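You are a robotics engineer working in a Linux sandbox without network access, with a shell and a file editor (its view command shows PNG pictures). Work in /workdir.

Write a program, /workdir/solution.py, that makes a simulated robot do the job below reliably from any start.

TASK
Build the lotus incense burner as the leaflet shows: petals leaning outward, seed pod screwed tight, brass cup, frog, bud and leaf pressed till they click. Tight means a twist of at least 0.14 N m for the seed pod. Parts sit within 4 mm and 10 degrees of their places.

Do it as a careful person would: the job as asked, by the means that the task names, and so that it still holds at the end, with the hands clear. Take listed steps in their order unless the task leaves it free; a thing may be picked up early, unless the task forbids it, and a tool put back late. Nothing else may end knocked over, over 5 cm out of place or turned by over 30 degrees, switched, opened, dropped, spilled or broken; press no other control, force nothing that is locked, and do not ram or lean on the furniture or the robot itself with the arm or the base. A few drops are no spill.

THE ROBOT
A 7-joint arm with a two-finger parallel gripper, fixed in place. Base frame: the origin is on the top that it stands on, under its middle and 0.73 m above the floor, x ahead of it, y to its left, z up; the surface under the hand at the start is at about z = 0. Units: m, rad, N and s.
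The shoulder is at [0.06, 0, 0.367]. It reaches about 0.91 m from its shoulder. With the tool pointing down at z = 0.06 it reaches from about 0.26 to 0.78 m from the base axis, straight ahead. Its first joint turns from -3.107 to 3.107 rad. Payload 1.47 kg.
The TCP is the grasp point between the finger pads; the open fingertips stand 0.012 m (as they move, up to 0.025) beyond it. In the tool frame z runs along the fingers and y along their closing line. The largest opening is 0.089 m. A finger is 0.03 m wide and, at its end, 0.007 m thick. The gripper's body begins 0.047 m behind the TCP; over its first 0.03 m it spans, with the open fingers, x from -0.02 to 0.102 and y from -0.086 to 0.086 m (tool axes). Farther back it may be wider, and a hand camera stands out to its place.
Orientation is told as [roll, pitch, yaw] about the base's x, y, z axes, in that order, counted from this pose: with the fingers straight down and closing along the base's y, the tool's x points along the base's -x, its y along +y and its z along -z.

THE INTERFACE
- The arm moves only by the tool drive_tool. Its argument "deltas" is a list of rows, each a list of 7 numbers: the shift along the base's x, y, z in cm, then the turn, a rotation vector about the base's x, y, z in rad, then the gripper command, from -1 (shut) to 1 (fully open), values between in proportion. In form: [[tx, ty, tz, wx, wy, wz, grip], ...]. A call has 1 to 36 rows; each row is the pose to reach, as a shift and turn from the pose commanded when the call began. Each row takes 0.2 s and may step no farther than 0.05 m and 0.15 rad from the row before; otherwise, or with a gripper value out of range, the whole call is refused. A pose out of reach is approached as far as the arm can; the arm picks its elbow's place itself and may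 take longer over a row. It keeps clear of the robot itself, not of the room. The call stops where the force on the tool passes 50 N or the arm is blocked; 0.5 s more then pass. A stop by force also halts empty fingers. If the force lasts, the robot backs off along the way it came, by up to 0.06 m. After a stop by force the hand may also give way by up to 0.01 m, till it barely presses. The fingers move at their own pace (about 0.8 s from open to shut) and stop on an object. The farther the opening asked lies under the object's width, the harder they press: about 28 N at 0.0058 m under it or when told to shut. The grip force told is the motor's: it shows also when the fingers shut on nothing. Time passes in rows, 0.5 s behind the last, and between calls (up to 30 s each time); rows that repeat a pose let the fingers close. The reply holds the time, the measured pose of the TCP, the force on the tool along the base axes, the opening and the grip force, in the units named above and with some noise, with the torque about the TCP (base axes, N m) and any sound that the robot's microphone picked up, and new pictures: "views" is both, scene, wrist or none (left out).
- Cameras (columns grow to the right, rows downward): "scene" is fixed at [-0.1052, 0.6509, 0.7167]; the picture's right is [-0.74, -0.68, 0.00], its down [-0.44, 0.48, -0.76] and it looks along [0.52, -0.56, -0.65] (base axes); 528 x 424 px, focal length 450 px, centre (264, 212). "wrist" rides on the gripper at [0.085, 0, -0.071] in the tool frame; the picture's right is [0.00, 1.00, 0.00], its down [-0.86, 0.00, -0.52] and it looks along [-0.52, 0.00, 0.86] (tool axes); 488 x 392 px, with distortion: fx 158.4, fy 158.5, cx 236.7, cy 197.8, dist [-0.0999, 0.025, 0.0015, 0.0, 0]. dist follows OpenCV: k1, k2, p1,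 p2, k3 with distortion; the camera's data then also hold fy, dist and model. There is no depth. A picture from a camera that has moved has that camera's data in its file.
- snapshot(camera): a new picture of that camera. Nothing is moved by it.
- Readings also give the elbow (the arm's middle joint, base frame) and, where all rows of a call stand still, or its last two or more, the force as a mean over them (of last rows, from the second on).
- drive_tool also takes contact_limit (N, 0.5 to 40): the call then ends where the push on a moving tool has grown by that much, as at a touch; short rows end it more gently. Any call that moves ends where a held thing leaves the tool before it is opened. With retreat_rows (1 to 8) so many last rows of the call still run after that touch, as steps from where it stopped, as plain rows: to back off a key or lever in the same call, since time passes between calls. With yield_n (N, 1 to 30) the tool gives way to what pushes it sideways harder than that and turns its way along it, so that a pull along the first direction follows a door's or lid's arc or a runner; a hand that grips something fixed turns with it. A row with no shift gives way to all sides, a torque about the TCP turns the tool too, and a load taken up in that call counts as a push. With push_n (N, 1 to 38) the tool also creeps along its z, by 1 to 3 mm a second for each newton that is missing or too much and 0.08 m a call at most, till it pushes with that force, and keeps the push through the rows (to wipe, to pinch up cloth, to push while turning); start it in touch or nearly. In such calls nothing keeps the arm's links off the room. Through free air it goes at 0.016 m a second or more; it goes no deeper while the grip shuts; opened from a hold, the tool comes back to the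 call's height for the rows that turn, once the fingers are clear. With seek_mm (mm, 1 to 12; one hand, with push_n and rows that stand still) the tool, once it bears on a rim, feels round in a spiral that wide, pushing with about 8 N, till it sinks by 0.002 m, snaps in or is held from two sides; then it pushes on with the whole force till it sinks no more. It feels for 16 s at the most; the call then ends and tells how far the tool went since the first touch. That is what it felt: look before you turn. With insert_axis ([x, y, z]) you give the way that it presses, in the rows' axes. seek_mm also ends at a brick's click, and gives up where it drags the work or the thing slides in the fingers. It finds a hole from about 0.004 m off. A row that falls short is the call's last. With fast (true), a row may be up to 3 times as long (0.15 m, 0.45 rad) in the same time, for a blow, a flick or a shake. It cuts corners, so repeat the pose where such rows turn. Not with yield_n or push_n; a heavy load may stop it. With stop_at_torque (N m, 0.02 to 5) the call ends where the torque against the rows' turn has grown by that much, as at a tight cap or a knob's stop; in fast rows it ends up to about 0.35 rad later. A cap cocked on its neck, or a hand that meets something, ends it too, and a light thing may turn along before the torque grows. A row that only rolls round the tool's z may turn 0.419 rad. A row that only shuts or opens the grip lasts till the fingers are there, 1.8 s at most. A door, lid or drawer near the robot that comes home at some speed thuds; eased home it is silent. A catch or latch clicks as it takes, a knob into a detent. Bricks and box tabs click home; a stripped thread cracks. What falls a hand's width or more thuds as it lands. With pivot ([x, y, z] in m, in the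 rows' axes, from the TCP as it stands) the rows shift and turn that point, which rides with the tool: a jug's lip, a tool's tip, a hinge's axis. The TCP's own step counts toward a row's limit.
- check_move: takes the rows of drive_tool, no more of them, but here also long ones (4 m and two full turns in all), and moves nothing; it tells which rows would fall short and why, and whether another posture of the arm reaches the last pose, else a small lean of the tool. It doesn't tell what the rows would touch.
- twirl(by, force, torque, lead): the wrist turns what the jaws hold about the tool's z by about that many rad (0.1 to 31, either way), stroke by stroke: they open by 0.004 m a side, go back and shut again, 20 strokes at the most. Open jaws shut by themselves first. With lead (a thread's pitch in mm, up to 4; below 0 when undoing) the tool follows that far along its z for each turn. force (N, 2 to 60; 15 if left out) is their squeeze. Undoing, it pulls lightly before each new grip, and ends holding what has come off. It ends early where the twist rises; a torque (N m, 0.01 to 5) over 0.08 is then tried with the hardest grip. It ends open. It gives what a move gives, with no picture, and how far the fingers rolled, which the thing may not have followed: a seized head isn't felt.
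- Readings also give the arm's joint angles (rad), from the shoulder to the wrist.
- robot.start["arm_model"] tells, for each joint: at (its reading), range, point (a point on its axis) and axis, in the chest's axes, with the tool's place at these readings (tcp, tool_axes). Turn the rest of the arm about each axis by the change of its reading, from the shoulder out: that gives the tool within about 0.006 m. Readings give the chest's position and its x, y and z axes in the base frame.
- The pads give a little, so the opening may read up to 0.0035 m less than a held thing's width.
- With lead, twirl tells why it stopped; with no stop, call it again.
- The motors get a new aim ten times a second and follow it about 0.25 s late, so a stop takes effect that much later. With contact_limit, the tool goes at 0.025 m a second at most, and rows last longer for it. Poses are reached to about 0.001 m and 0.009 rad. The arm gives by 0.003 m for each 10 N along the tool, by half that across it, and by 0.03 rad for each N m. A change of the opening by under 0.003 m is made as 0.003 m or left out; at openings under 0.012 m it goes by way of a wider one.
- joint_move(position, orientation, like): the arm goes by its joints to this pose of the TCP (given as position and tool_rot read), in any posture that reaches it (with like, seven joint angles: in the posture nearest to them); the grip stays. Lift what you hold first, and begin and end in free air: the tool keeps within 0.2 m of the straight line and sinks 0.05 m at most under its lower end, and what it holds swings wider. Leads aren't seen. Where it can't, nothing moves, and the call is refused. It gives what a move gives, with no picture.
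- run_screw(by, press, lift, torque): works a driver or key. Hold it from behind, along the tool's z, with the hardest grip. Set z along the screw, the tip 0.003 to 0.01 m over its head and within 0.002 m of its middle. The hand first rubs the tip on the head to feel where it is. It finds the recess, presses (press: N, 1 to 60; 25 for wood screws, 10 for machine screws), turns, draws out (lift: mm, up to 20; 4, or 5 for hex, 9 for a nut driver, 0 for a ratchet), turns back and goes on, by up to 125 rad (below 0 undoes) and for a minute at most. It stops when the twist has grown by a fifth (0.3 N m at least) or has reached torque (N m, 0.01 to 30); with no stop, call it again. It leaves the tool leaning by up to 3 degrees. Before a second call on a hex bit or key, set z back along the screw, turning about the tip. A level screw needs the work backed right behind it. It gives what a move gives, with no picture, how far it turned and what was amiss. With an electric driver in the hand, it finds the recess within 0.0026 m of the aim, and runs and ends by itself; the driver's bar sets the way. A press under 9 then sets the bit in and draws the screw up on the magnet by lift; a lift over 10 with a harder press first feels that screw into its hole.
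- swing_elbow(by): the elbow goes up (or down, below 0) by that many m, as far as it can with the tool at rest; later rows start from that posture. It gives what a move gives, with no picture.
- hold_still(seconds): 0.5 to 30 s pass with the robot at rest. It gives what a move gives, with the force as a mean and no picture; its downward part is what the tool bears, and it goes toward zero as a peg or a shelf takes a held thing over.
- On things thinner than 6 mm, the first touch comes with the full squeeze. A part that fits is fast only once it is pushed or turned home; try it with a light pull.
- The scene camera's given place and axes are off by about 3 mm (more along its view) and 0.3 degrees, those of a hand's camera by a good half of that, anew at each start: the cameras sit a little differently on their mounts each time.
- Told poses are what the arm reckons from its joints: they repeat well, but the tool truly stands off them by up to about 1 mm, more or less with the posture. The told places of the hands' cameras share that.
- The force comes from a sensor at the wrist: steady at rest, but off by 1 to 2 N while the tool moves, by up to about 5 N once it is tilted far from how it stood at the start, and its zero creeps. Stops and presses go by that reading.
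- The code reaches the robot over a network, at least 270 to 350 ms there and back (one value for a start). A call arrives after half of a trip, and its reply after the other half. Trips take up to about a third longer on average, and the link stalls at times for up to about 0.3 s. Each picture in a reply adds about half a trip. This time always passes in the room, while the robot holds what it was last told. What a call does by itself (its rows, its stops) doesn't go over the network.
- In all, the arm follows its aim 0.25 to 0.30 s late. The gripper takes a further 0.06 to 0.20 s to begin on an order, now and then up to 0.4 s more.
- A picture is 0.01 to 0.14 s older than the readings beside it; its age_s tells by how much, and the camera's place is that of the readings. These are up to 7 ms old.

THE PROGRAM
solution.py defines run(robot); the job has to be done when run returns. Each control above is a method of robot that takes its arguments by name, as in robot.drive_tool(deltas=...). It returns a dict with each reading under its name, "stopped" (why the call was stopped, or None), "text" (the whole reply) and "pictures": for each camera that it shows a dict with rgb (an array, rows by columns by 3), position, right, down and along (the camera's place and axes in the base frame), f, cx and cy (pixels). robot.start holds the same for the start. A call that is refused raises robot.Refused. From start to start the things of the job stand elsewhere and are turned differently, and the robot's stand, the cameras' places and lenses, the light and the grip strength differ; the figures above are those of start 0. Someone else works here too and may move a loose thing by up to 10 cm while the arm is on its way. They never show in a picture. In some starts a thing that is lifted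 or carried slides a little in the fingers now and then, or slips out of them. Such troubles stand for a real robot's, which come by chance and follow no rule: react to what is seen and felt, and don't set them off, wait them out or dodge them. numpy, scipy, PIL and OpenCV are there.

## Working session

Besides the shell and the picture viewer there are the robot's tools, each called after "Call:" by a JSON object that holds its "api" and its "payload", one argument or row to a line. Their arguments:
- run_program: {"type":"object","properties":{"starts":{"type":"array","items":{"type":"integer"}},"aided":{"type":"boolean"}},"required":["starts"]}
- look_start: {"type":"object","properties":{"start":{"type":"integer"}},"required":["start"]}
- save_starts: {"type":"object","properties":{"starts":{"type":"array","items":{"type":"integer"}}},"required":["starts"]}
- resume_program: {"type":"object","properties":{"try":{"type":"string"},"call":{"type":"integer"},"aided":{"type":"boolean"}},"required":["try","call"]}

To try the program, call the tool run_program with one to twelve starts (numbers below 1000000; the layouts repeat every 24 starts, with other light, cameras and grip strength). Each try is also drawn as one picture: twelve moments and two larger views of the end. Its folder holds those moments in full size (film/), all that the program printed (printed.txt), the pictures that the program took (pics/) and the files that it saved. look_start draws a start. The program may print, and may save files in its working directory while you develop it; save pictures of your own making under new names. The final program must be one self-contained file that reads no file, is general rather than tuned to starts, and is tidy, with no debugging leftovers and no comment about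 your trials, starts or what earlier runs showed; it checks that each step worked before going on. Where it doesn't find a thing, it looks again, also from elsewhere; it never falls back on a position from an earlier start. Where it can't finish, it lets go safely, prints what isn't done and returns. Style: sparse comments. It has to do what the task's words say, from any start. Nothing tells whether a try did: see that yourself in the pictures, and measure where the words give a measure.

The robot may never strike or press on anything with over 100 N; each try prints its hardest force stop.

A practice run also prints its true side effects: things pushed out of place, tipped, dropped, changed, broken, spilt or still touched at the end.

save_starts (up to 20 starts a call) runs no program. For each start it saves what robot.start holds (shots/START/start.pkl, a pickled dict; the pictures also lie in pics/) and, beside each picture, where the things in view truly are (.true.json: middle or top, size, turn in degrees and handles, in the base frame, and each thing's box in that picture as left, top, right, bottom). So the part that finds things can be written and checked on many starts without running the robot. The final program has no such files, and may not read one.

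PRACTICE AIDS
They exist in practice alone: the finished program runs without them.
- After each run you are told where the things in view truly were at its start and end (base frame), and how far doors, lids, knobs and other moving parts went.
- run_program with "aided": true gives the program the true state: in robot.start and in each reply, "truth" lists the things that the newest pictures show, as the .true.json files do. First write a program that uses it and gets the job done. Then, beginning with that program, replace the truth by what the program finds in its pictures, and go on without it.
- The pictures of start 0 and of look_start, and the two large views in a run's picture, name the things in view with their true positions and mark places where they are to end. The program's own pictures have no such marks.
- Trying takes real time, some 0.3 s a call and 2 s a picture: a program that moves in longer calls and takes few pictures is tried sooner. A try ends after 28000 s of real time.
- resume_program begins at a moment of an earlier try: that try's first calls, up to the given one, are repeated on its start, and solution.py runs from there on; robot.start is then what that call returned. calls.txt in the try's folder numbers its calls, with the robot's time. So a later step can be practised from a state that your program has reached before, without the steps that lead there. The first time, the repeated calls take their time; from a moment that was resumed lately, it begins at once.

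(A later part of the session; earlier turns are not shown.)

```bash
cd /workdir && cat src/70_plan.py src/80_skills.py src/90_run.py
```

```text
# ---------------------------------------------------------------- choosing grips

def lead_in(T):
    """The poses by way of which the hand comes to T: raised, then drawn back."""
    back = T @ shift(0, 0, -0.04)
    return shift(0.045 * UP) @ back, back


class Grips:
    """All ways to hold a kind of part: turns of the hand about the hold, each with a choice of spots on the pads."""

    def __init__(self, kind):
        self.kind = kind
        spins = np.arange(0, 360, 20) * DEG if kind.spins else np.array([0.0])
        leans = np.arange(-120, 121, 8 if kind.spins else 6) * DEG
        self.spin, self.lean, side = lattice(spins, leans, (0, np.pi)).T
        self.turns = shift(kind.hold) @ yawed(self.spin) @ pitched(self.lean) @ yawed(side) @ frame(TOOL_DOWN, (0, 0, 0))
        self.spins = len(spins)
        across, depth = lattice((0, 8, -8) if kind.spins else (0, 4, -4, 7, -7, 10, -10, 11, -11),
                                (3, 4, 5, 6, 8, 11, 14)).T
        self.offsets = np.c_[across * MM, 0 * across, depth * MM - fingertip(kind.width)]
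        self.cost = 0.012 * np.maximum(9 - depth, 0) ** 2 + 0.05 * np.maximum(np.abs(across) - 6, 0) + 0.003 * np.abs(across)
        self.turn_cost = 0.3 * np.abs(self.lean)
        if not kind.spins:
            eye = unit(put(self.turns, [CAMERA[:3, 3] - (0, 0, 0.015)])[:, 0] - kind.hold)
            self.turn_cost += np.exp(-(np.arccos(eye @ unit(kind.shape.meshes[0][-1, 0])) / (22 * DEG)) ** 2)
        self.wide = min(kind.width + 9 * MM, WIDEST)
        self.taking = HandField(kind.width, self.wide)
        self.leaving = HandField(kind.width, kind.width + 3 * MM)
        body = HandField(self.wide, self.wide)
        count = len(self.turns) // self.spins
        own = [body.room(put(inv(T), kind.shape.points), self.offsets) for T in self.turns[:count]]
        self.fits = np.tile(np.array(own) > 3 * MM, (self.spins, 1))

    def within(self, lean):
        """The grips that lean no more than that; with no lean at all, also the pads' middle is needed."""
        allowed = (np.abs(self.lean) <= lean + 1e-6)[:, None] & ((self.offsets[:, 0] == 0) | (lean > 0))
        return allowed[:len(allowed) // self.spins] if self.kind.round else allowed

    def tool(self, turn, spot):
        return self.turns[turn] @ shift(self.offsets[spot])

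    def costs(self, T, space, near, field, allowed):
        """For the part at T the cost of each allowed grip, infinite where it can't be had, and the arm's postures."""
        poses, allowed = T @ self.turns, allowed & self.fits
        costs, postures = np.full(self.fits.shape, np.inf), np.zeros((len(poses), 7))
        i = np.flatnonzero(allowed.any(1) & (poses[:, 2, 2] < -0.2))
        if len(i):
            room, floor = space.hand_room(poses[i], self.offsets, field)
            free = allowed[i] & (room > 1.2 * MM) & (floor > -0.5 * MM)
            costs[i] = np.where(free, 150 * np.maximum(6 * MM - room, 0) + 100 * np.maximum(3 * MM - floor, 0), np.inf)
            i = i[free.any(1)]
        if len(i):
            poses = poses[i] @ pose(at=self.offsets[(costs[i] + self.cost).argmin(1)])
            q, cost = space.postures(poses, near)
            postures[i], done = space.chain.solve(lead_in(poses)[0], q)
            done &= (np.abs(postures[i] - q).max(1) < 0.9) & (space.arm_room(postures[i]) > 0.012)
            costs[i] += np.where(done, cost + self.turn_cost[i] / 2, np.inf)[:, None]
        return costs, postures


class Options:
    """The grips that can be had on a part at one pose; a round part's spin is left free."""

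    def __init__(self, grips, T, space, near, field, allowed=True):
        kind, self.grips, self.T = grips.kind, grips, T
        allowed = np.broadcast_to(allowed, (len(grips.turns) // (grips.spins if kind.round else 1), len(grips.offsets)))
        costs, self.postures = grips.costs(T, space, near, field, np.tile(allowed, (len(grips.turns) // len(allowed), 1)))
        costs = costs.reshape(-1, *allowed.shape)
        self.costs, self.turn = costs.min(0), costs.argmin(0) * len(allowed) + np.arange(len(allowed))[:, None]
        self.open = np.isfinite(self.costs)

    def tool(self, grip):
        return self.T @ self.grips.tool(self.turn[grip], grip[1])

    def posture(self, grip):
        return self.postures[self.turn[grip]]


def best_pair(first, second):
    """The cost of the best grip that both options have, and that grip."""
    costs = first.costs + second.costs + first.grips.cost
    return costs.min(), np.unravel_index(costs.argmin(), costs.shape)


class Plan:
    """A grip that takes a part from where it is to a site."""

    def __init__(self, take, leave, site, extra=0.0):
        cost, grip = best_pair(take, leave)
        self.cost, self.site, self.grips = cost + extra, site, take.grips
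        self.take, self.take_posture = take.tool(grip), take.posture(grip)
        self.leave, self.leave_posture = leave.tool(grip), leave.posture(grip)


class Planner:
    """Finds the next move of a part toward the dish: straight there, into a rack for a new grip, or to a free spot."""

    def __init__(self, clutter, grips, part, near):
        self.world, self.space, self.grips, self.part, self.near = clutter.world, clutter.space(part), grips, part, near
        self.kind = part.kind

    def taking(self, T, allowed=True):
        return Options(self.grips, T, self.space, self.near, self.grips.taking, allowed)

    def leaving(self, T, allowed=True):
        return Options(self.grips, T, self.space, self.near, self.grips.leaving, allowed)

    def is_free(self, T, margin):
        points = put(T, thinned(self.kind.shape.points, 5 * MM))
        points = points[points[:, 2] > self.world.ground(points) + margin + 6 * MM]
        return not len(points) or self.space.others.query(points)[0].min() > margin + 5 * MM

    def holders(self):
        """The free slots or holes of the racks that take the part."""
        seats = {(PINK_PETAL, PINK_RACK): PINK_SLOTS, (WHITE_PETAL, WHITE_RACK): WHITE_SLOTS}
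        sites = [Site(rack, seat @ yawed(turn), TAB) for rack in self.world.racks
                 for seat in seats.get((self.kind, rack.shape), []) for turn in (0, np.pi)]
        sites += [Site(rack, shift(np.multiply((*hole, 3), MM)), 17 * MM) for rack in self.world.racks
                  for shape, hole in ((PINK_RACK, PINK_HOLE), (WHITE_RACK, WHITE_HOLE))
                  if rack.shape is shape and self.kind in (BUD, LEAF)]
        others = [put(p.T, p.kind.shape.points) for p in self.world.parts if p is not self.part]
        return [site for site in sites if self.is_free(site.T, 2 * MM)
                and all(norm((points - site.T[:3, 3]) * LEVEL, axis=1).min() > 0.011 for points in others)]

    def spots(self, count):
        """Roomy flat places between the things of the job."""
        world, foot = self.world, self.space.chain.foot
        corners = np.vstack([put(f.T, f.shape.hull) for f in [world.dish, *world.racks]] + [p.heart for p in world.parts])
        side = np.arange(-0.5, 0.5, 0.015)
        places = lattice(side, side, [0]) + world.dish.T[:3, 3] * LEVEL
        planes = ConvexHull(corners[:, :2]).equations
        places = places[(places[:, :2] @ planes[:, :2].T + planes[:, 2]).max(1) < -0.02]
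        places[:, 2] = world.ground(places)
        ring = places[:, None] + polar(np.arange(12) * np.pi / 6, self.kind.shape.size + 0.012)
        places = places[(world.ground(ring) == places[:, 2:]).all(1) & world.in_reach(places)
                        & (norm(places - world.dish.T[:3, 3], axis=1) > 0.14)]
        things = np.vstack([self.space.rough, self.space.fine[self.space.fine[:, 2] > RACK_TOP + MM],
                            *[put(p.T, p.kind.shape.hull) for p in world.parts if p is not self.part]])
        room = cKDTree(things[things[:, 2] < 0.12] * LEVEL).query(places * LEVEL)[0]
        merit = np.minimum(room, 0.1) - 0.3 * np.abs(norm(places - foot, axis=1) - 0.42)
        chosen = []
        for i in np.argsort(-merit):
            if room[i] > self.kind.shape.size + 0.01 and all(norm(places[i] - other) > 0.07 for other in chosen):
                chosen.append(places[i])
        return chosen[:count]

    def plan(self, sites, upright):
        """The best next move, given the greatest lean of the hand at the sites."""
        take = self.taking(self.part.T)
        if not take.open.any():
            return None
        allowed = self.grips.within(upright)
        ends = [self.leaving(site.T, allowed) for site in sites]
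        urgency = [1.3 * min(end.costs.min(), 5) for end in ends]
        ending = np.any([end.open for end in ends], 0)

        def direct(take):
            return min((Plan(take, end, site, -bonus) for end, site, bonus in zip(ends, sites, urgency)),
                       key=lambda plan: plan.cost)

        best = direct(take)
        if best.cost < 2:
            return best
        stands = []
        for site in self.holders():
            onward = direct(self.taking(site.T, ending)).cost + 1.5
            if np.isfinite(onward):
                stands.append((site, self.leaving(site.T), onward))

        def any_way(take):
            return min([direct(take)] + [Plan(take, stand, site, onward) for site, stand, onward in stands],
                       key=lambda plan: plan.cost)

        best = any_way(take)
        if best.cost > 7:
            best = min([best, *self.restings(take, lambda T: any_way(self.taking(T)).cost + 2)], key=lambda plan: plan.cost)
        return best if np.isfinite(best.cost) else None

    def restings(self, take, onward):
        """Plans that set the part down elsewhere; a petal may also be left to tip over onto its back."""
        kind, found = self.kind, []
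        tilts = (kind.lies[0], 40 * DEG, 20 * DEG, 8 * DEG) if not kind.spins else sorted({kind.lies[0], kind.lies[-1]})
        for spot in self.spots(4):
            for turn in np.arange(0, 360, 40) * DEG:
                at = shift(spot) @ yawed(turn)
                for tilt in tilts:
                    T = at @ kind.resting(tilt, 1.5 * MM)
                    plan = Plan(take, self.leaving(T, take.open), Site(None, T, 0), 0.0 if tilt == tilts[0] else 1.0)
                    if np.isfinite(plan.cost):
                        plan.cost += onward(at @ kind.resting(tilt if kind.spins else tilts[0]))
                        found.append(plan)
                        break
            if any(plan.cost < 9 for plan in found):
                break
        return found


# ---------------------------------------------------------------- handling

class Worker:
    def __init__(self, robot):
        self.robot, self.hand = robot, Hand(robot)
        self.scout = Scout(self.hand)
        self.world = self.scout.world
        self.held = self.in_tool = self.in_camera = self.home = None

    def confirm(self, part, view):
        """Checks in a picture from close by that the part is still there; tells how far its hold has shifted."""
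        doubt = spread(part.T, 1.5 * MM, 1 * MM, 0.04, 0.06)
        seen = self.world.refine(part.kind, part.T, doubt, [view], (4, 3, 2), part)
        if seen.merit < 0.45 and seen.support < 0.5:
            raise Setback(f'the {part.kind.name} has moved')
        before = part.T
        part.views.append(view)
        part.T = self.world.refine(part.kind, before, doubt, part.views, (3, 2, 1.5), part).T
        return shift(put(part.T, part.kind.hold) - put(before, part.kind.hold))

    def go(self, goal, speed, limit=5.0, **options):
        """A move on which nothing is to be touched."""
        reply = self.hand.move(goal, speed, contact_limit=limit, **options)
        self.check_grip()
        if gap(self.hand.at, goal)[0] > 3 * MM:
            raise Setback('the hand met something' if reply['stopped'] else 'the arm fell short')
        return reply

    def check_grip(self):
        if self.held and self.hand.width < max(self.held.kind.width - 7 * MM, 4 * MM):
            raise Setback(f'the {self.held.kind.name} slipped out')

    def pick(self, part, plan):
        hand, scout, kind, T = self.hand, self.scout, part.kind, plan.take
        raised, back = lead_in(T)
        hand.travel(raised, plan.take_posture, scout.clutter.space())
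        hand.opening = plan.grips.wide
        if not hand.can_move(back, T):
            raise Setback('the grip is out of reach')
        T = self.confirm(part, scout.picture(hand.drive([raised] * 4, views='wrist'))) @ T
        T = self.confirm(part, scout.picture(self.go(lead_in(T)[1], 0.025, views='wrist'))) @ T
        self.come_down(T, plan.grips)
        view = scout.picture()
        self.confirm(part, view)
        self.held, self.in_camera, self.in_tool = part, inv(view.T) @ part.T, inv(hand.at) @ part.T
        self.home = self.world.site_of(part), hand.at, hand.q
        hand.opening = max(kind.width - 12 * MM, 0)
        hand.drive([hand.aim] * 5)
        if abs(hand.width - kind.width + 0.7 * MM) > 3 * MM:
            self.let_go()
            raise Setback(f'the fingers did not close on the {kind.name}')
        hand.load = put(self.in_tool, thinned(kind.shape.hull, 12 * MM))
        self.go(shift(0.022 * (part.T[:3, 2] if tilt_of(part.T) < 0.15 else UP)) @ hand.aim, 0.025, 15)
        self.see_held(scout.picture(hand.move(shift(0.04 * UP) @ hand.aim, views='wrist')), True)

    def come_down(self, T, grips):
        """Goes to the grip; fingertips that have to get near the ground feel for it first."""
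        hand = self.hand
        corners = put(T, grips.taking.corners)
        floor = (corners[:, 2] - self.world.ground(corners)).min()
        self.go(shift(max(3.5 * MM - floor, 0) * UP) @ T, 0.02, 3)
        if floor < 2.5 * MM:
            stopped = hand.move(shift(-(floor + 4 * MM) * UP) @ T, 0.004, contact_limit=1.5)['stopped']
            growth = (fingertip(grips.kind.width) - fingertip(hand.width)) * -T[2, 2]
            hand.move(shift((max(floor, 0.2 * MM) + growth) * UP) @ hand.at if stopped else T)

    def see_held(self, view, fresh=False):
        """Measures the held part, which may have slid or swung between the pads."""
        self.check_grip()
        part, world, hand = self.held, self.world, self.hand

        def measure(T, sizes, reaches):
            axes = np.kron(np.eye(2), T[:3, :3].T @ hand.at[:3, :3])
            axes[:3] += np.cross(part.kind.hold, np.eye(3)).T @ axes[3:]
            return world.refine(part.kind, T, axes @ np.diag(np.square(sizes)) @ axes.T, [view], reaches, part)

        T, loose = view.T @ self.in_camera, (1 * MM, 1.5 * MM, 1 * MM, 0.05, 0.06, 0.05)
        if fresh:
            seen = measure(T, loose, (5, 3, 2, 1.5))
        else:
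            seen = measure(T, (0.5 * MM, 0.3 * MM, 0.5 * MM, 0.01, 0.02, 0.01), (3, 2, 1.5))
        if seen.support < (0.45 if fresh else 0.85 * part.support):
            hold, axes = put(T, part.kind.hold), hand.at[:3, :3]
            slides = lattice((0, -5 * MM, 5 * MM), [0], (0, -4 * MM, 4 * MM, 8 * MM)) @ axes.T
            tries = [measure(shift(slide) @ about(hold, swing * axes[:, 1]) @ T, np.multiply(loose, 2), (6, 4, 3, 2))
                     for slide in slides for swing in (0, -0.3, 0.3)]
            seen = max([seen, *tries], key=lambda other: other.support + 0.1 * (other is seen))
        part.T, part.support = seen.T, seen.support
        self.in_camera, self.in_tool = inv(view.T) @ seen.T, inv(hand.at) @ seen.T

    def see_fixture(self, fixture, view, wide=False):
        doubt = spread(fixture.T, (4 if wide else 1) * MM, 1 * MM, 0.002, 0.03 if wide else 0.006)
        T, _, support = fit(fixture.edges, fixture.T, doubt, [view], (5, 3, 2, 1.5) if wide else (2, 1.5),
                            self.world.covers(), slack=0.02 * MM)
        if support > 0.35:
            self.world.move_fixture(fixture, T)
        return support > 0.35

    def observe(self, site, reply=None, wide=False):
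        """Measures held part and fixture in one picture; tells how high the part is over its seat."""
        view = self.scout.picture(reply)
        self.see_held(view)
        if site.fixture and not self.see_fixture(site.fixture, view, wide) and wide:
            self.scout.find_again(site.fixture)
            raise Setback('the dish or rack is not where it was')
        return put(inv(site.T), self.held.T[:3, 3])[2]

    def steer(self, goal):
        """The tool pose that takes the held part to the goal; a round part keeps its spin."""
        T = self.held.T
        if self.held.kind.round:
            goal = goal @ yawed(rotvec(inv(goal) @ T)[2])
        return goal @ inv(T) @ self.hand.aim

    def bring(self, site, tool, posture):
        """Carries the held part to just over the site."""
        hand = self.hand
        hand.travel(shift(0.08 * UP) @ tool, posture, self.scout.clutter.space(self.held))
        self.observe(site, wide=True)
        if not hand.can_move(self.steer(site.T)):
            raise Setback('the place is out of reach')
        for height, speed in ((0.022, 0.025), (0.004, 0.02))[:2 if site.fixture else 1]:
            self.observe(site, self.go(self.steer(shift((site.depth + height) * UP) @ site.T), speed, views='wrist'))

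    def enter(self, site):
        """Lowers the held part into the opening, trying round about where it meets the rim."""
        hand, axis = self.hand, site.T[:3, 2]
        for attempt in range(12):
            aside = polar(2.4 * attempt, 0.6 * MM * np.sqrt(max(attempt - 1, 0)))
            over = self.steer(shift(aside + (site.depth + 2.5 * MM) * axis) @ site.T)
            hand.move(over, 0.02)
            reply = hand.move(shift(-(site.depth + 3.5 * MM) * axis) @ over, 0.005, contact_limit=3, views='wrist')
            height = self.observe(site, reply)
            if height < site.depth - 3 * MM:
                return height
            self.observe(site, hand.move(shift(4 * MM * axis) @ hand.at, 0.02, views='wrist'))
        raise Setback(f'the {self.held.kind.name} does not go in')

    def sink(self, site, height):
        """Eases the held part down to its seat."""
        hand = self.hand
        for limit in (4, 5, 6, 8):
            if height < 1.5 * MM:
                return
            hand.move(self.steer(shift(height * UP) @ site.T), 0.01)
            height = self.observe(site, hand.move(shift(-(height + 2 * MM) * UP) @ hand.aim, 0.005,
                                                  contact_limit=limit, views='wrist'))
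        if height > 3 * MM:
            raise Setback(f'the {self.held.kind.name} does not go down')

    def press(self, site, height):
        """Pushes the held part home till it clicks."""
        hand = self.hand
        for force in (15, 25, 33, 39):
            start = hand.aim
            reply = hand.move(shift(-(height + 0.4 * MM * force) * UP) @ start, 0.005, contact_limit=force, views='wrist')
            clicked = clicks(reply)
            height = self.observe(site, reply)
            if clicked:
                return
        raise Setback(f'the {self.held.kind.name} did not click')

    def screw(self, site, height):
        hand = self.hand
        for _ in range(4):
            reply = hand.note(self.robot.twirl(by=12, force=20, torque=TWIST, lead=3))
            hand.aim, hand.opening = hand.at, hand.width
            if 'torque asked for' in reply['text']:
                return
        raise Setback('the seed pod does not come tight')

    def let_go(self, spare=4 * MM):
        hand = self.hand
        hand.grip(min(max(hand.opening, hand.width + spare), WIDEST))
        self.held, hand.load = None, np.zeros((0, 3))
        hand.move(hand.aim @ shift(0, 0, -0.03), 0.025)
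        hand.move(shift(0.04 * UP) @ hand.aim @ shift(0, 0, -0.03))

    def place(self, site, tool, posture, finish):
        hand, part = self.hand, self.held
        self.bring(site, tool, posture)
        if site.fixture:
            finish(self, site, self.enter(site))
            part.site, part.T = site, site.T
        else:
            goal = self.steer(site.T)
            hand.move(shift(6 * MM * UP) @ goal, 0.02, contact_limit=3)
            hand.move(shift(-3 * MM * UP) @ goal, 0.005, contact_limit=2)
            part.T = hand.at @ self.in_tool
        self.let_go(4.5 * MM if site.fixture is self.world.dish else 8 * MM)


def clicks(reply):
    return any(line.startswith('heard') and ('snap' in line or 'click' in line) for line in reply['text'].split('\n'))


# ---------------------------------------------------------------- the job

TWIST = 0.19
# Kind, seats in the dish, depth of the fit, greatest lean of the hand in degrees, and what makes it fast.
STEPS = ((POD, [shift(0, 0, 41 * MM)], 14 * MM, 0, Worker.screw),
         (CUP, [shift(0, 0, 75 * MM)], 8 * MM, 25, Worker.press),
         (PINK_PETAL, PINK_SEATS, TAB, 70, Worker.sink),
         (WHITE_PETAL, WHITE_SEATS, TAB, 70, Worker.sink),
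         (FROG, [shift(np.multiply((*PEG, 10.5), MM)) @ yawed(np.pi)], 9.5 * MM, 33, Worker.press),
         (BUD, [shift(np.multiply((*PINK_SOCKET, 12), MM))], 13 * MM, 33, Worker.press),
         (LEAF, [shift(np.multiply((*GREEN_SOCKET, 12), MM))], 13 * MM, 33, Worker.press),
         (CONE, [shift(0, 0, 80 * MM)], 14 * MM, 33, Worker.sink))


class Job(Worker):
    def loose(self, kind):
        return [part for part in self.world.parts if part.kind is kind and not self.world.is_built_in(part)]

    def advance(self, grips, sites, lean, finish):
        """Takes one part one move on toward the dish."""
        world, scout, kind = self.world, self.scout, grips.kind
        if not self.loose(kind):
            scout.search_for(kind)
        part = min(self.loose(kind), key=lambda part: (part.troubles, tilt_of(part.T) > 0.2, -part.heart[2]))
        part.troubles += 1
        scout.inspect(part)
        plan = Planner(scout.clutter, grips, part, self.hand.q).plan(sites, lean * DEG)
        if plan is None:
            raise Setback(f'no grip on the {kind.name}')
        self.pick(part, plan)
        final = plan.site.fixture is world.dish
        self.place(plan.site, plan.leave, plan.leave_posture, finish if final else Worker.sink)
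        part.troubles -= 1 if plan.site.fixture else 0.5
        if final:
            sites.remove(plan.site)

    def recover(self):
        """Puts a part that is still held back where it was taken, and gets the hand clear."""
        hand, part = self.hand, self.held
        hand.aim = hand.at
        if part is None:
            hand.move(shift(0.03 * UP) @ hand.aim @ shift(0, 0, -0.03), 0.04)
            return
        hand.move(shift(0.06 * UP) @ hand.aim, 0.03)
        try:
            self.check_grip()
            self.place(*self.home, Worker.sink)
        except Setback:
            self.world.parts.remove(part)
            self.let_go(0.02)

    def build(self):
        self.scout.survey()
        for kind, seats, depth, lean, finish in STEPS:
            grips, sites, setbacks = Grips(kind), [Site(self.world.dish, seat, depth) for seat in seats], 0
            while sites:
                try:
                    self.advance(grips, sites, lean, finish)
                except Setback as setback:
                    print(f'{kind.name}: {setback}')
                    self.recover()
                    setbacks += 1
                    if setbacks > 3 + len(seats):
                        raise Setback(f'the {kind.name} and the steps after it')


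def run(robot):
    try:
        Job(robot).build()
    except Setback as setback:
        print(f'Not done: {setback}.')
```

```bash
cd /workdir && cat dev/env.py dev/trace.py dev/dbg.py dev/build.sh dev/t_plan.py dev/t_find.py; ls runs shots | head -80
```

```text
import glob,os,sys
os.chdir('/workdir')
exec(compile(''.join(open(f).read() for f in sorted(glob.glob('src/*.py')))+open('dev/dbg.py').read(),'src','exec'))
def grid(ims,c):
    ims=list(ims)
    while len(ims)%c: ims.append(np.zeros_like(ims[0]))
    return np.vstack([np.hstack(ims[i:i+c]) for i in range(0,len(ims),c)])
def show(ims,c,name='a'): cv2.imwrite(f'view/{name}.png',grid(ims,c)[:,:,::-1])
RUNS=sorted(glob.glob('runs/01[23]_start*'))
def dataset(d):
    lens=Lens(); recs=[load(f) for f in sorted(glob.glob(d+'/[0-9]*.rec'))]
    V=[View(r['pictures']['wrist'],lens,r['grip_width']) for r in recs]
    sv=[v for v,r in zip(V,recs) if 'target' not in r]; lens.light=table_colour(sv)
    near={}
    for v,r in zip(V,recs):
        if 'target' in r: near.setdefault((r['target']['name'],tuple(r['target']['centre'])),(r['target'],[]))[1].append(v)
    return lens,sv,list(near.values()),pickle.load(open(d+'/truth.pkl','rb'))
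def truth_poses(t):
    K=KINDS[t['name']]; c=np.array(t['centre']); S=K.shape
    if 'petal' in t['name']: Rs=[yawed(t['yaw']*DEG)@pitched(t['tilt']*DEG)] if t['tilt']<100 else [yawed((t['yaw']+a)*DEG)@pitched(-t['tilt']*DEG) for a in range(0,360,10)]
    elif K is FROG: Rs=[yawed((t['yaw']-90)*DEG)]
    else: Rs=[yawed(a*DEG)@pitched(t['tilt']*DEG) for a in (range(0,360,10) if t['tilt']>10 else [0])]
    return K,[shift(c)@R@shift(-S.centre) for R in Rs]
BYNAME={K.name:K for K in KINDS.values()}
def world_of(d):
    lens,sv,near,truth=dataset(d); C=Chain(load(d+'/start.rec')); W=World(C,lens); W.views=sv
    W.dish,W.racks,W.leaflet,W.wall,lens.correction,ps=pickle.load(open(d+'/world.pkl','rb'))
    lens.board=W.leaflet@pitched(28.5*DEG); W.parts=[Part(BYNAME[n],T,.8,.8) for n,T in ps]
    return W,near,truth
def heightmap(W,pts,k=500):
    im=np.zeros((int(.9*k),int(1.3*k),3),'u1'); F=inv(shift(W.dish[:3,3])@yawed(heading(W.wall[:3,0])))
    def px(p): q=put(F,p); return np.c_[(.65-q[:,1])*k,(.5-q[:,0])*k].astype(int)
    pts=pts[np.argsort(pts[:,2])]
    cols=cv2.applyColorMap(np.clip(pts[:,2:]/.17*255,0,255).astype('u1'),cv2.COLORMAP_JET)[:,0,::-1]
    for p,c in zip(px(pts),cols): cv2.circle(im,tuple(map(int,p)),2,tuple(map(int,c)),-1)
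    for sh,T in W.covers()+[(DISH,W.dish)]+[(RACK,T) for T in W.racks]+[(LEAFLET,W.leaflet)]:
        cv2.polylines(im,[cv2.convexHull(px(put(T,sh.hull)).astype('i4'))],True,(255,255,255))
    cv2.circle(im,tuple(map(int,px(W.chain.foot[None])[0])),33,(255,0,255))
    return im
def _trace():
    import traceback
    n=[0]; LOG=open('log.txt','w')
    def log(*a): print(*a,file=LOG,flush=True)
    globals()['log']=log
    def wrap(cls,name,after=None,before=None):
        f=getattr(cls,name)
        def g(self,*a,**k):
            if before: before(self,*a,**k)
            try: r=f(self,*a,**k)
            except Setback as e: log('  !',name,e); raise
            if after: after(self,r,*a,**k)
            return r
        setattr(cls,name,g)
    pic0=Scout.picture
    def pic(self,reply=None):
        reply=reply or self.hand.drive([self.hand.aim],views='wrist'); v=pic0(self,reply); v.n=n[0]; W=self.world
        keep(reply,f'{n[0]:03d}',light=self.lens.light,corr=self.lens.correction); n[0]+=1; self.last=v; return v
    Scout.picture=pic
    def state(S,tag):
        W=S.world; pickle.dump(dict(light=S.lens.light,corr=S.lens.correction,dish=W.dish.T,racks=[(r.shape is PINK_RACK,r.T) for r in W.racks],leaflet=W.leaflet,wall=W.wall,q=S.hand.q,
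            parts=[(p.kind.name,p.T,W.is_built_in(p) and p.site.seat) for p in W.parts],clutter=S.clutter.points.astype('f2')),open(f'{tag}.state','wb'))
    def desc(T): return f'{(T[:3,3]*1000).round().astype(int).tolist()} t{tilt_of(T)/DEG:.0f} y{heading(T[:3,0])/DEG:.0f}'
    wrap(Scout,'survey',lambda S,r:(keep(S.hand.robot.start,'start'),state(S,'survey'),log('survey',S.hand.reply['t'],len(S.world.racks),' '.join(p.kind.name[:2]+f'{p.merit*100:.0f}/{tilt_of(p.T)/DEG:.0f}' for p in S.world.parts))))
    wrap(Scout,'inspect',lambda S,r,p:(state(S,f'{n[0]:03d}'),log(f'#{n[0]} t{S.hand.reply["t"]:.0f} {p.kind.name} {desc(p.T)} m{p.merit:.2f} views {len(p.views)}')))
    def planned(P,r,*a):
        if r is None: log('  no plan'); return
        G=inv(P.part.T)@r.take; L=inv(r.site.T)@r.leave
        log(f'  plan {r.cost:.1f} to','dish' if r.site.fixture is P.world.dish else 'rack' if r.site.fixture else 'spot',desc(r.site.T),f'lean take {180-tilt_of(r.take)/DEG:.0f} leave {180-tilt_of(r.leave)/DEG:.0f} pad',(put(inv(G),P.kind.hold)*1000).round(),'cam','out' if G[0,0]>0 else 'in',f'{time.time()-P.t0:.0f}s')
    wrap(Planner,'plan',planned,lambda P,*a:setattr(P,'t0',time.time()))
    wrap(Worker,'confirm',lambda K,r,p,v:log(f'  confirm #{v.n}',(r[:3,3]*1000).round(1)) if norm(r[:3,3])>.0007 else 0)
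    wrap(Worker,'pick',lambda K,r,p,pl:log(f'  held #{n[0]-1} w{K.hand.width*1000:.1f} s{p.support:.2f}',(put(K.in_tool,p.kind.hold)*1000).round(1),(rotvec(K.in_tool@inv(inv(pl.take)@K.home[0].T))/DEG).round()))
    def observed(K,r,site,*a,**k):
        p=K.held; R=inv(site.T)@p.T; low=(0,0,0) if p.kind.spins else (0,0,-TAB)
        log(f'   #{n[0]-1} h{r*1000:.1f}',(put(R,low)[:2]*1000).round(1),(rotvec(R)/DEG).round(1)[:2 if p.kind.round else 3],f's{p.support:.2f} f{K.fs:.2f} F',K.hand.force.round().astype(int),'STOP' if K.hand.reply['stopped'] else '')
    wrap(Worker,'observe',observed)
    fit0=fit
    def fit1(shape,*a,**k):
        r=fit0(shape,*a,**k)
        if shape in(HUB,PINK_RACK,WHITE_RACK): Worker.fs=r[2]
        return r
    globals()['fit']=fit1; Worker.fs=0
    def noted(H,r,reply):
        x=[l[:150] for l in extra(reply) if not l.startswith(('stopped in row','mean force','picture','wrist','scene','pics','age'))]
        if x and H.__dict__.get('aim') is not None: log('    ',x)
    wrap(Hand,'note',noted)
    for nm in('place','advance','recover'): wrap(Job,nm)
    b0=Job.build
    def build(J):
        try: b0(J)
        except Setback: raise
        except Exception: log(traceback.format_exc()); print(traceback.format_exc()[-400:])
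        finally: log('end',J.hand.reply['t'])
    Job.build=build
_trace()
import pickle, time
np.set_printoptions(precision=2, suppress=True, linewidth=170)
def extra(r): return [l[:230] for l in r['text'].split('\n') if not l.startswith(('t:','position','tool_rot','contact_f','torque','grip_w','grasp_f','joint','elbow','chest','truth'))]
def brief(tag,r): print(tag,'p',r['position'],'F',r['contact_force'],'T',r['torque'],'w',r['grip_width'],extra(r))
def keep(r,name,**kw):
    d={k:v for k,v in r.items() if k not in('text','pictures')}; d.update(kw)
    d['pictures']={c:{**p,'rgb':cv2.imencode('.png',p['rgb'])[1]} for c,p in r['pictures'].items()}
    pickle.dump(d,open(name+'.rec','wb'))
def load(f):
    d=pickle.load(open(f,'rb'))
    for p in d['pictures'].values():
        if p['rgb'].ndim<3: p['rgb']=cv2.imdecode(p['rgb'],1)
    return d
KINDS={'small pink petal':PINK_PETAL,'large white petal':WHITE_PETAL,'seed pod':POD,'brass incense cup':CUP,'incense cone':CONE,'burner frog':FROG,'lotus bud':BUD,'lotus leaf':LEAF}
def overlay(v,sets,N=260,pad=8):
    allp=np.vstack([s[0] for s in sets]); lo=np.maximum(allp.min(0)-pad,0); hi=np.minimum(allp.max(0)+pad,v.rgb.shape[1::-1])
    c=(lo+hi)/2; half=max((hi-lo).max()/2,10); k=N/(2*half)
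    M=np.array([[k,0,N/2-k*c[0]],[0,k,N/2-k*c[1]]])
    im=cv2.warpAffine(np.clip(v.rgb*(125/v.lens.light),0,255).astype('u1'),M,(N,N),flags=cv2.INTER_CUBIC)
    for uv,col in sets:
        for p in uv@M[:,:2].T+M[:,2]: cv2.circle(im,tuple(int(round(x*16)) for x in np.clip(p,-1e4,1e4)),14,col,-1,cv2.LINE_AA,4)
    return im
def over(v,shape,T,N=260,text='',pad=8):
    P=shape.outline(v,T)[0]
    im=overlay(v,[(v.pixels(put(T,P if len(P) else shape.points[::9])),(255,0,0))],N,pad); cv2.putText(im,text,(2,12),0,.42,(255,255,0),1); return im
#!/bin/bash
# no arg: final program; "t": traced program; other args: traced + tails
cd /workdir
if [ -z "$1" ]; then cat src/*.py > solution.py; else shift; cat src/*.py dev/dbg.py dev/trace.py "$@" > solution.py; fi
python -m py_compile solution.py && rm -rf __pycache__
exec(open('dev/env.py').read())
G={K:Grips(K) for K in (PINK_PETAL,WHITE_PETAL)}
runs=[r for r in RUNS if not sys.argv[1:] or r[-2:] in sys.argv[1:]]
for d in runs:
    W,near,truth=world_of(d); K=Clutter(W); K.carve(W.views+[v for t,vs in near for v in vs]); q0=W.chain.rest; t0=time.time()
    for p in W.parts:
        if p.kind in(POD,CUP): p.seat=shift(0,0,.041 if p.kind is POD else .075); p.T=W.dish@p.seat
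    print(d[-2:],round(norm(W.dish[:2,3]-W.chain.foot[:2]),2),end=' ')
    for kind,seats in((PINK_PETAL,PINK_SEATS),(WHITE_PETAL,WHITE_SEATS)):
        g=G[kind]; ps=[p for p in W.parts if p.kind is kind]
        picks=[Options(g,p.T,K.space(p),q0,g.taking) for p in ps]; tilts=[round(tilt_of(p.T)/DEG) for p in ps]
        g0=Options(g,shift(W.chain.foot+.42*unit(W.dish[:3,3]-W.chain.foot))@yawed(1.5)@kind.resting(kind.lies[0]),Space(W.chain,ground=lambda p:0*p[...,0]),q0,g.taking)
        for p,s in zip(ps,seats): p.seat=s; p.T=W.dish@s
        puts=[Options(g,p.T,K.space(p),q0,g.leaving) for p in ps]
        f=lambda c:'-' if c>99 else f'{min(c*2,9):.0f}'
        print('|',' '.join(f"{t}:{f(a.costs.min())}/"+''.join(f(best_pair(a,b)[0]) for b in puts) for t,a in zip(tilts,picks)),'free',''.join(f(best_pair(g0,b)[0]) for b in puts),'any',''.join(f(b.costs.min()) for b in puts),end=' ')
    print(f'{time.time()-t0:.0f}s')
exec(open('dev/env.py').read())
runs=[r for r in RUNS if not sys.argv[1:] or r[-2:] in sys.argv[1:]]; ims=[]
for d in runs:
    lens,sv,near,truth=dataset(d); C=Chain(load(d+'/start.rec')); W=World(C,lens); W.views=sv; t0=time.time()
    W.dish,W.racks,W.leaflet,W.wall,lens.correction=pickle.load(open(d+'/world.pkl','rb'))[:5]
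    print(d[-2:],end=''); lens.board=W.leaflet@pitched(28.5*DEG)
    for name,K in [(n,KINDS[n]) for n in('seed pod','lotus bud','lotus leaf','burner frog','small pink petal','large white petal','brass incense cup','incense cone')]:
        n=5 if 'petal' in name else 1
        ps=W.discover(K,sv,n); out=[]; ts=[t for t in truth if t['name']==name]; hit=[]
        for p in ps[:n+1]:
            c=put(p.T,K.shape.centre); t=min(ts or truth,key=lambda t:norm(c-t['centre'])); e=norm(c-t['centre'])*1000
            out.append(f"{p.merit*100:.0f}"+('x' if e>15 else f"({e:.0f},{tilt_of(p.T)/DEG-t['tilt']:.0f})" if e>2.5 or abs(tilt_of(p.T)/DEG-t['tilt'])>6 else ''))
            if e<15: hit.append(t)
        for t in ts:
            if t not in hit:
                c=np.array(t['centre']); vs=nearest_views(sv,c,2)
                for v in vs:
                    im=overlay(v,[(v.pixels(c)[None],(255,0,0))],150,25); cv2.putText(im,d[-2:]+name[:10],(2,12),0,.42,(255,255,0),1); ims.append(im)
                out.append('MISS%d'%len(vs))
        print(' ',K.name[:4],' '.join(out),end='')
    print(f' [{time.time()-t0:.0f}s]'); pickle.dump((W.dish,W.racks,W.leaflet,W.wall,lens.correction,[(p.kind.name,p.T) for p in W.parts]),open(d+'/world.pkl','wb'))
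if ims: show(ims,8,'m'+runs[0][-2:])
runs:
002_start1
004_start0
005_start0
006_start10
007_start10
008_start10
009_start10
010_start10
011_start10
012_start24
012_start25
013_start26
013_start28
013_start30
013_start31
013_start33
013_start35
013_start37
013_start38
013_start41
013_start43
013_start44
013_start47
014_start30
015_start30
016_start30
017_start30
017_start31

shots:
0
1
10
11
12
13
14
15
16
17
18
19
2
20
21
22
23
3
4
5
6
7
8
9
```

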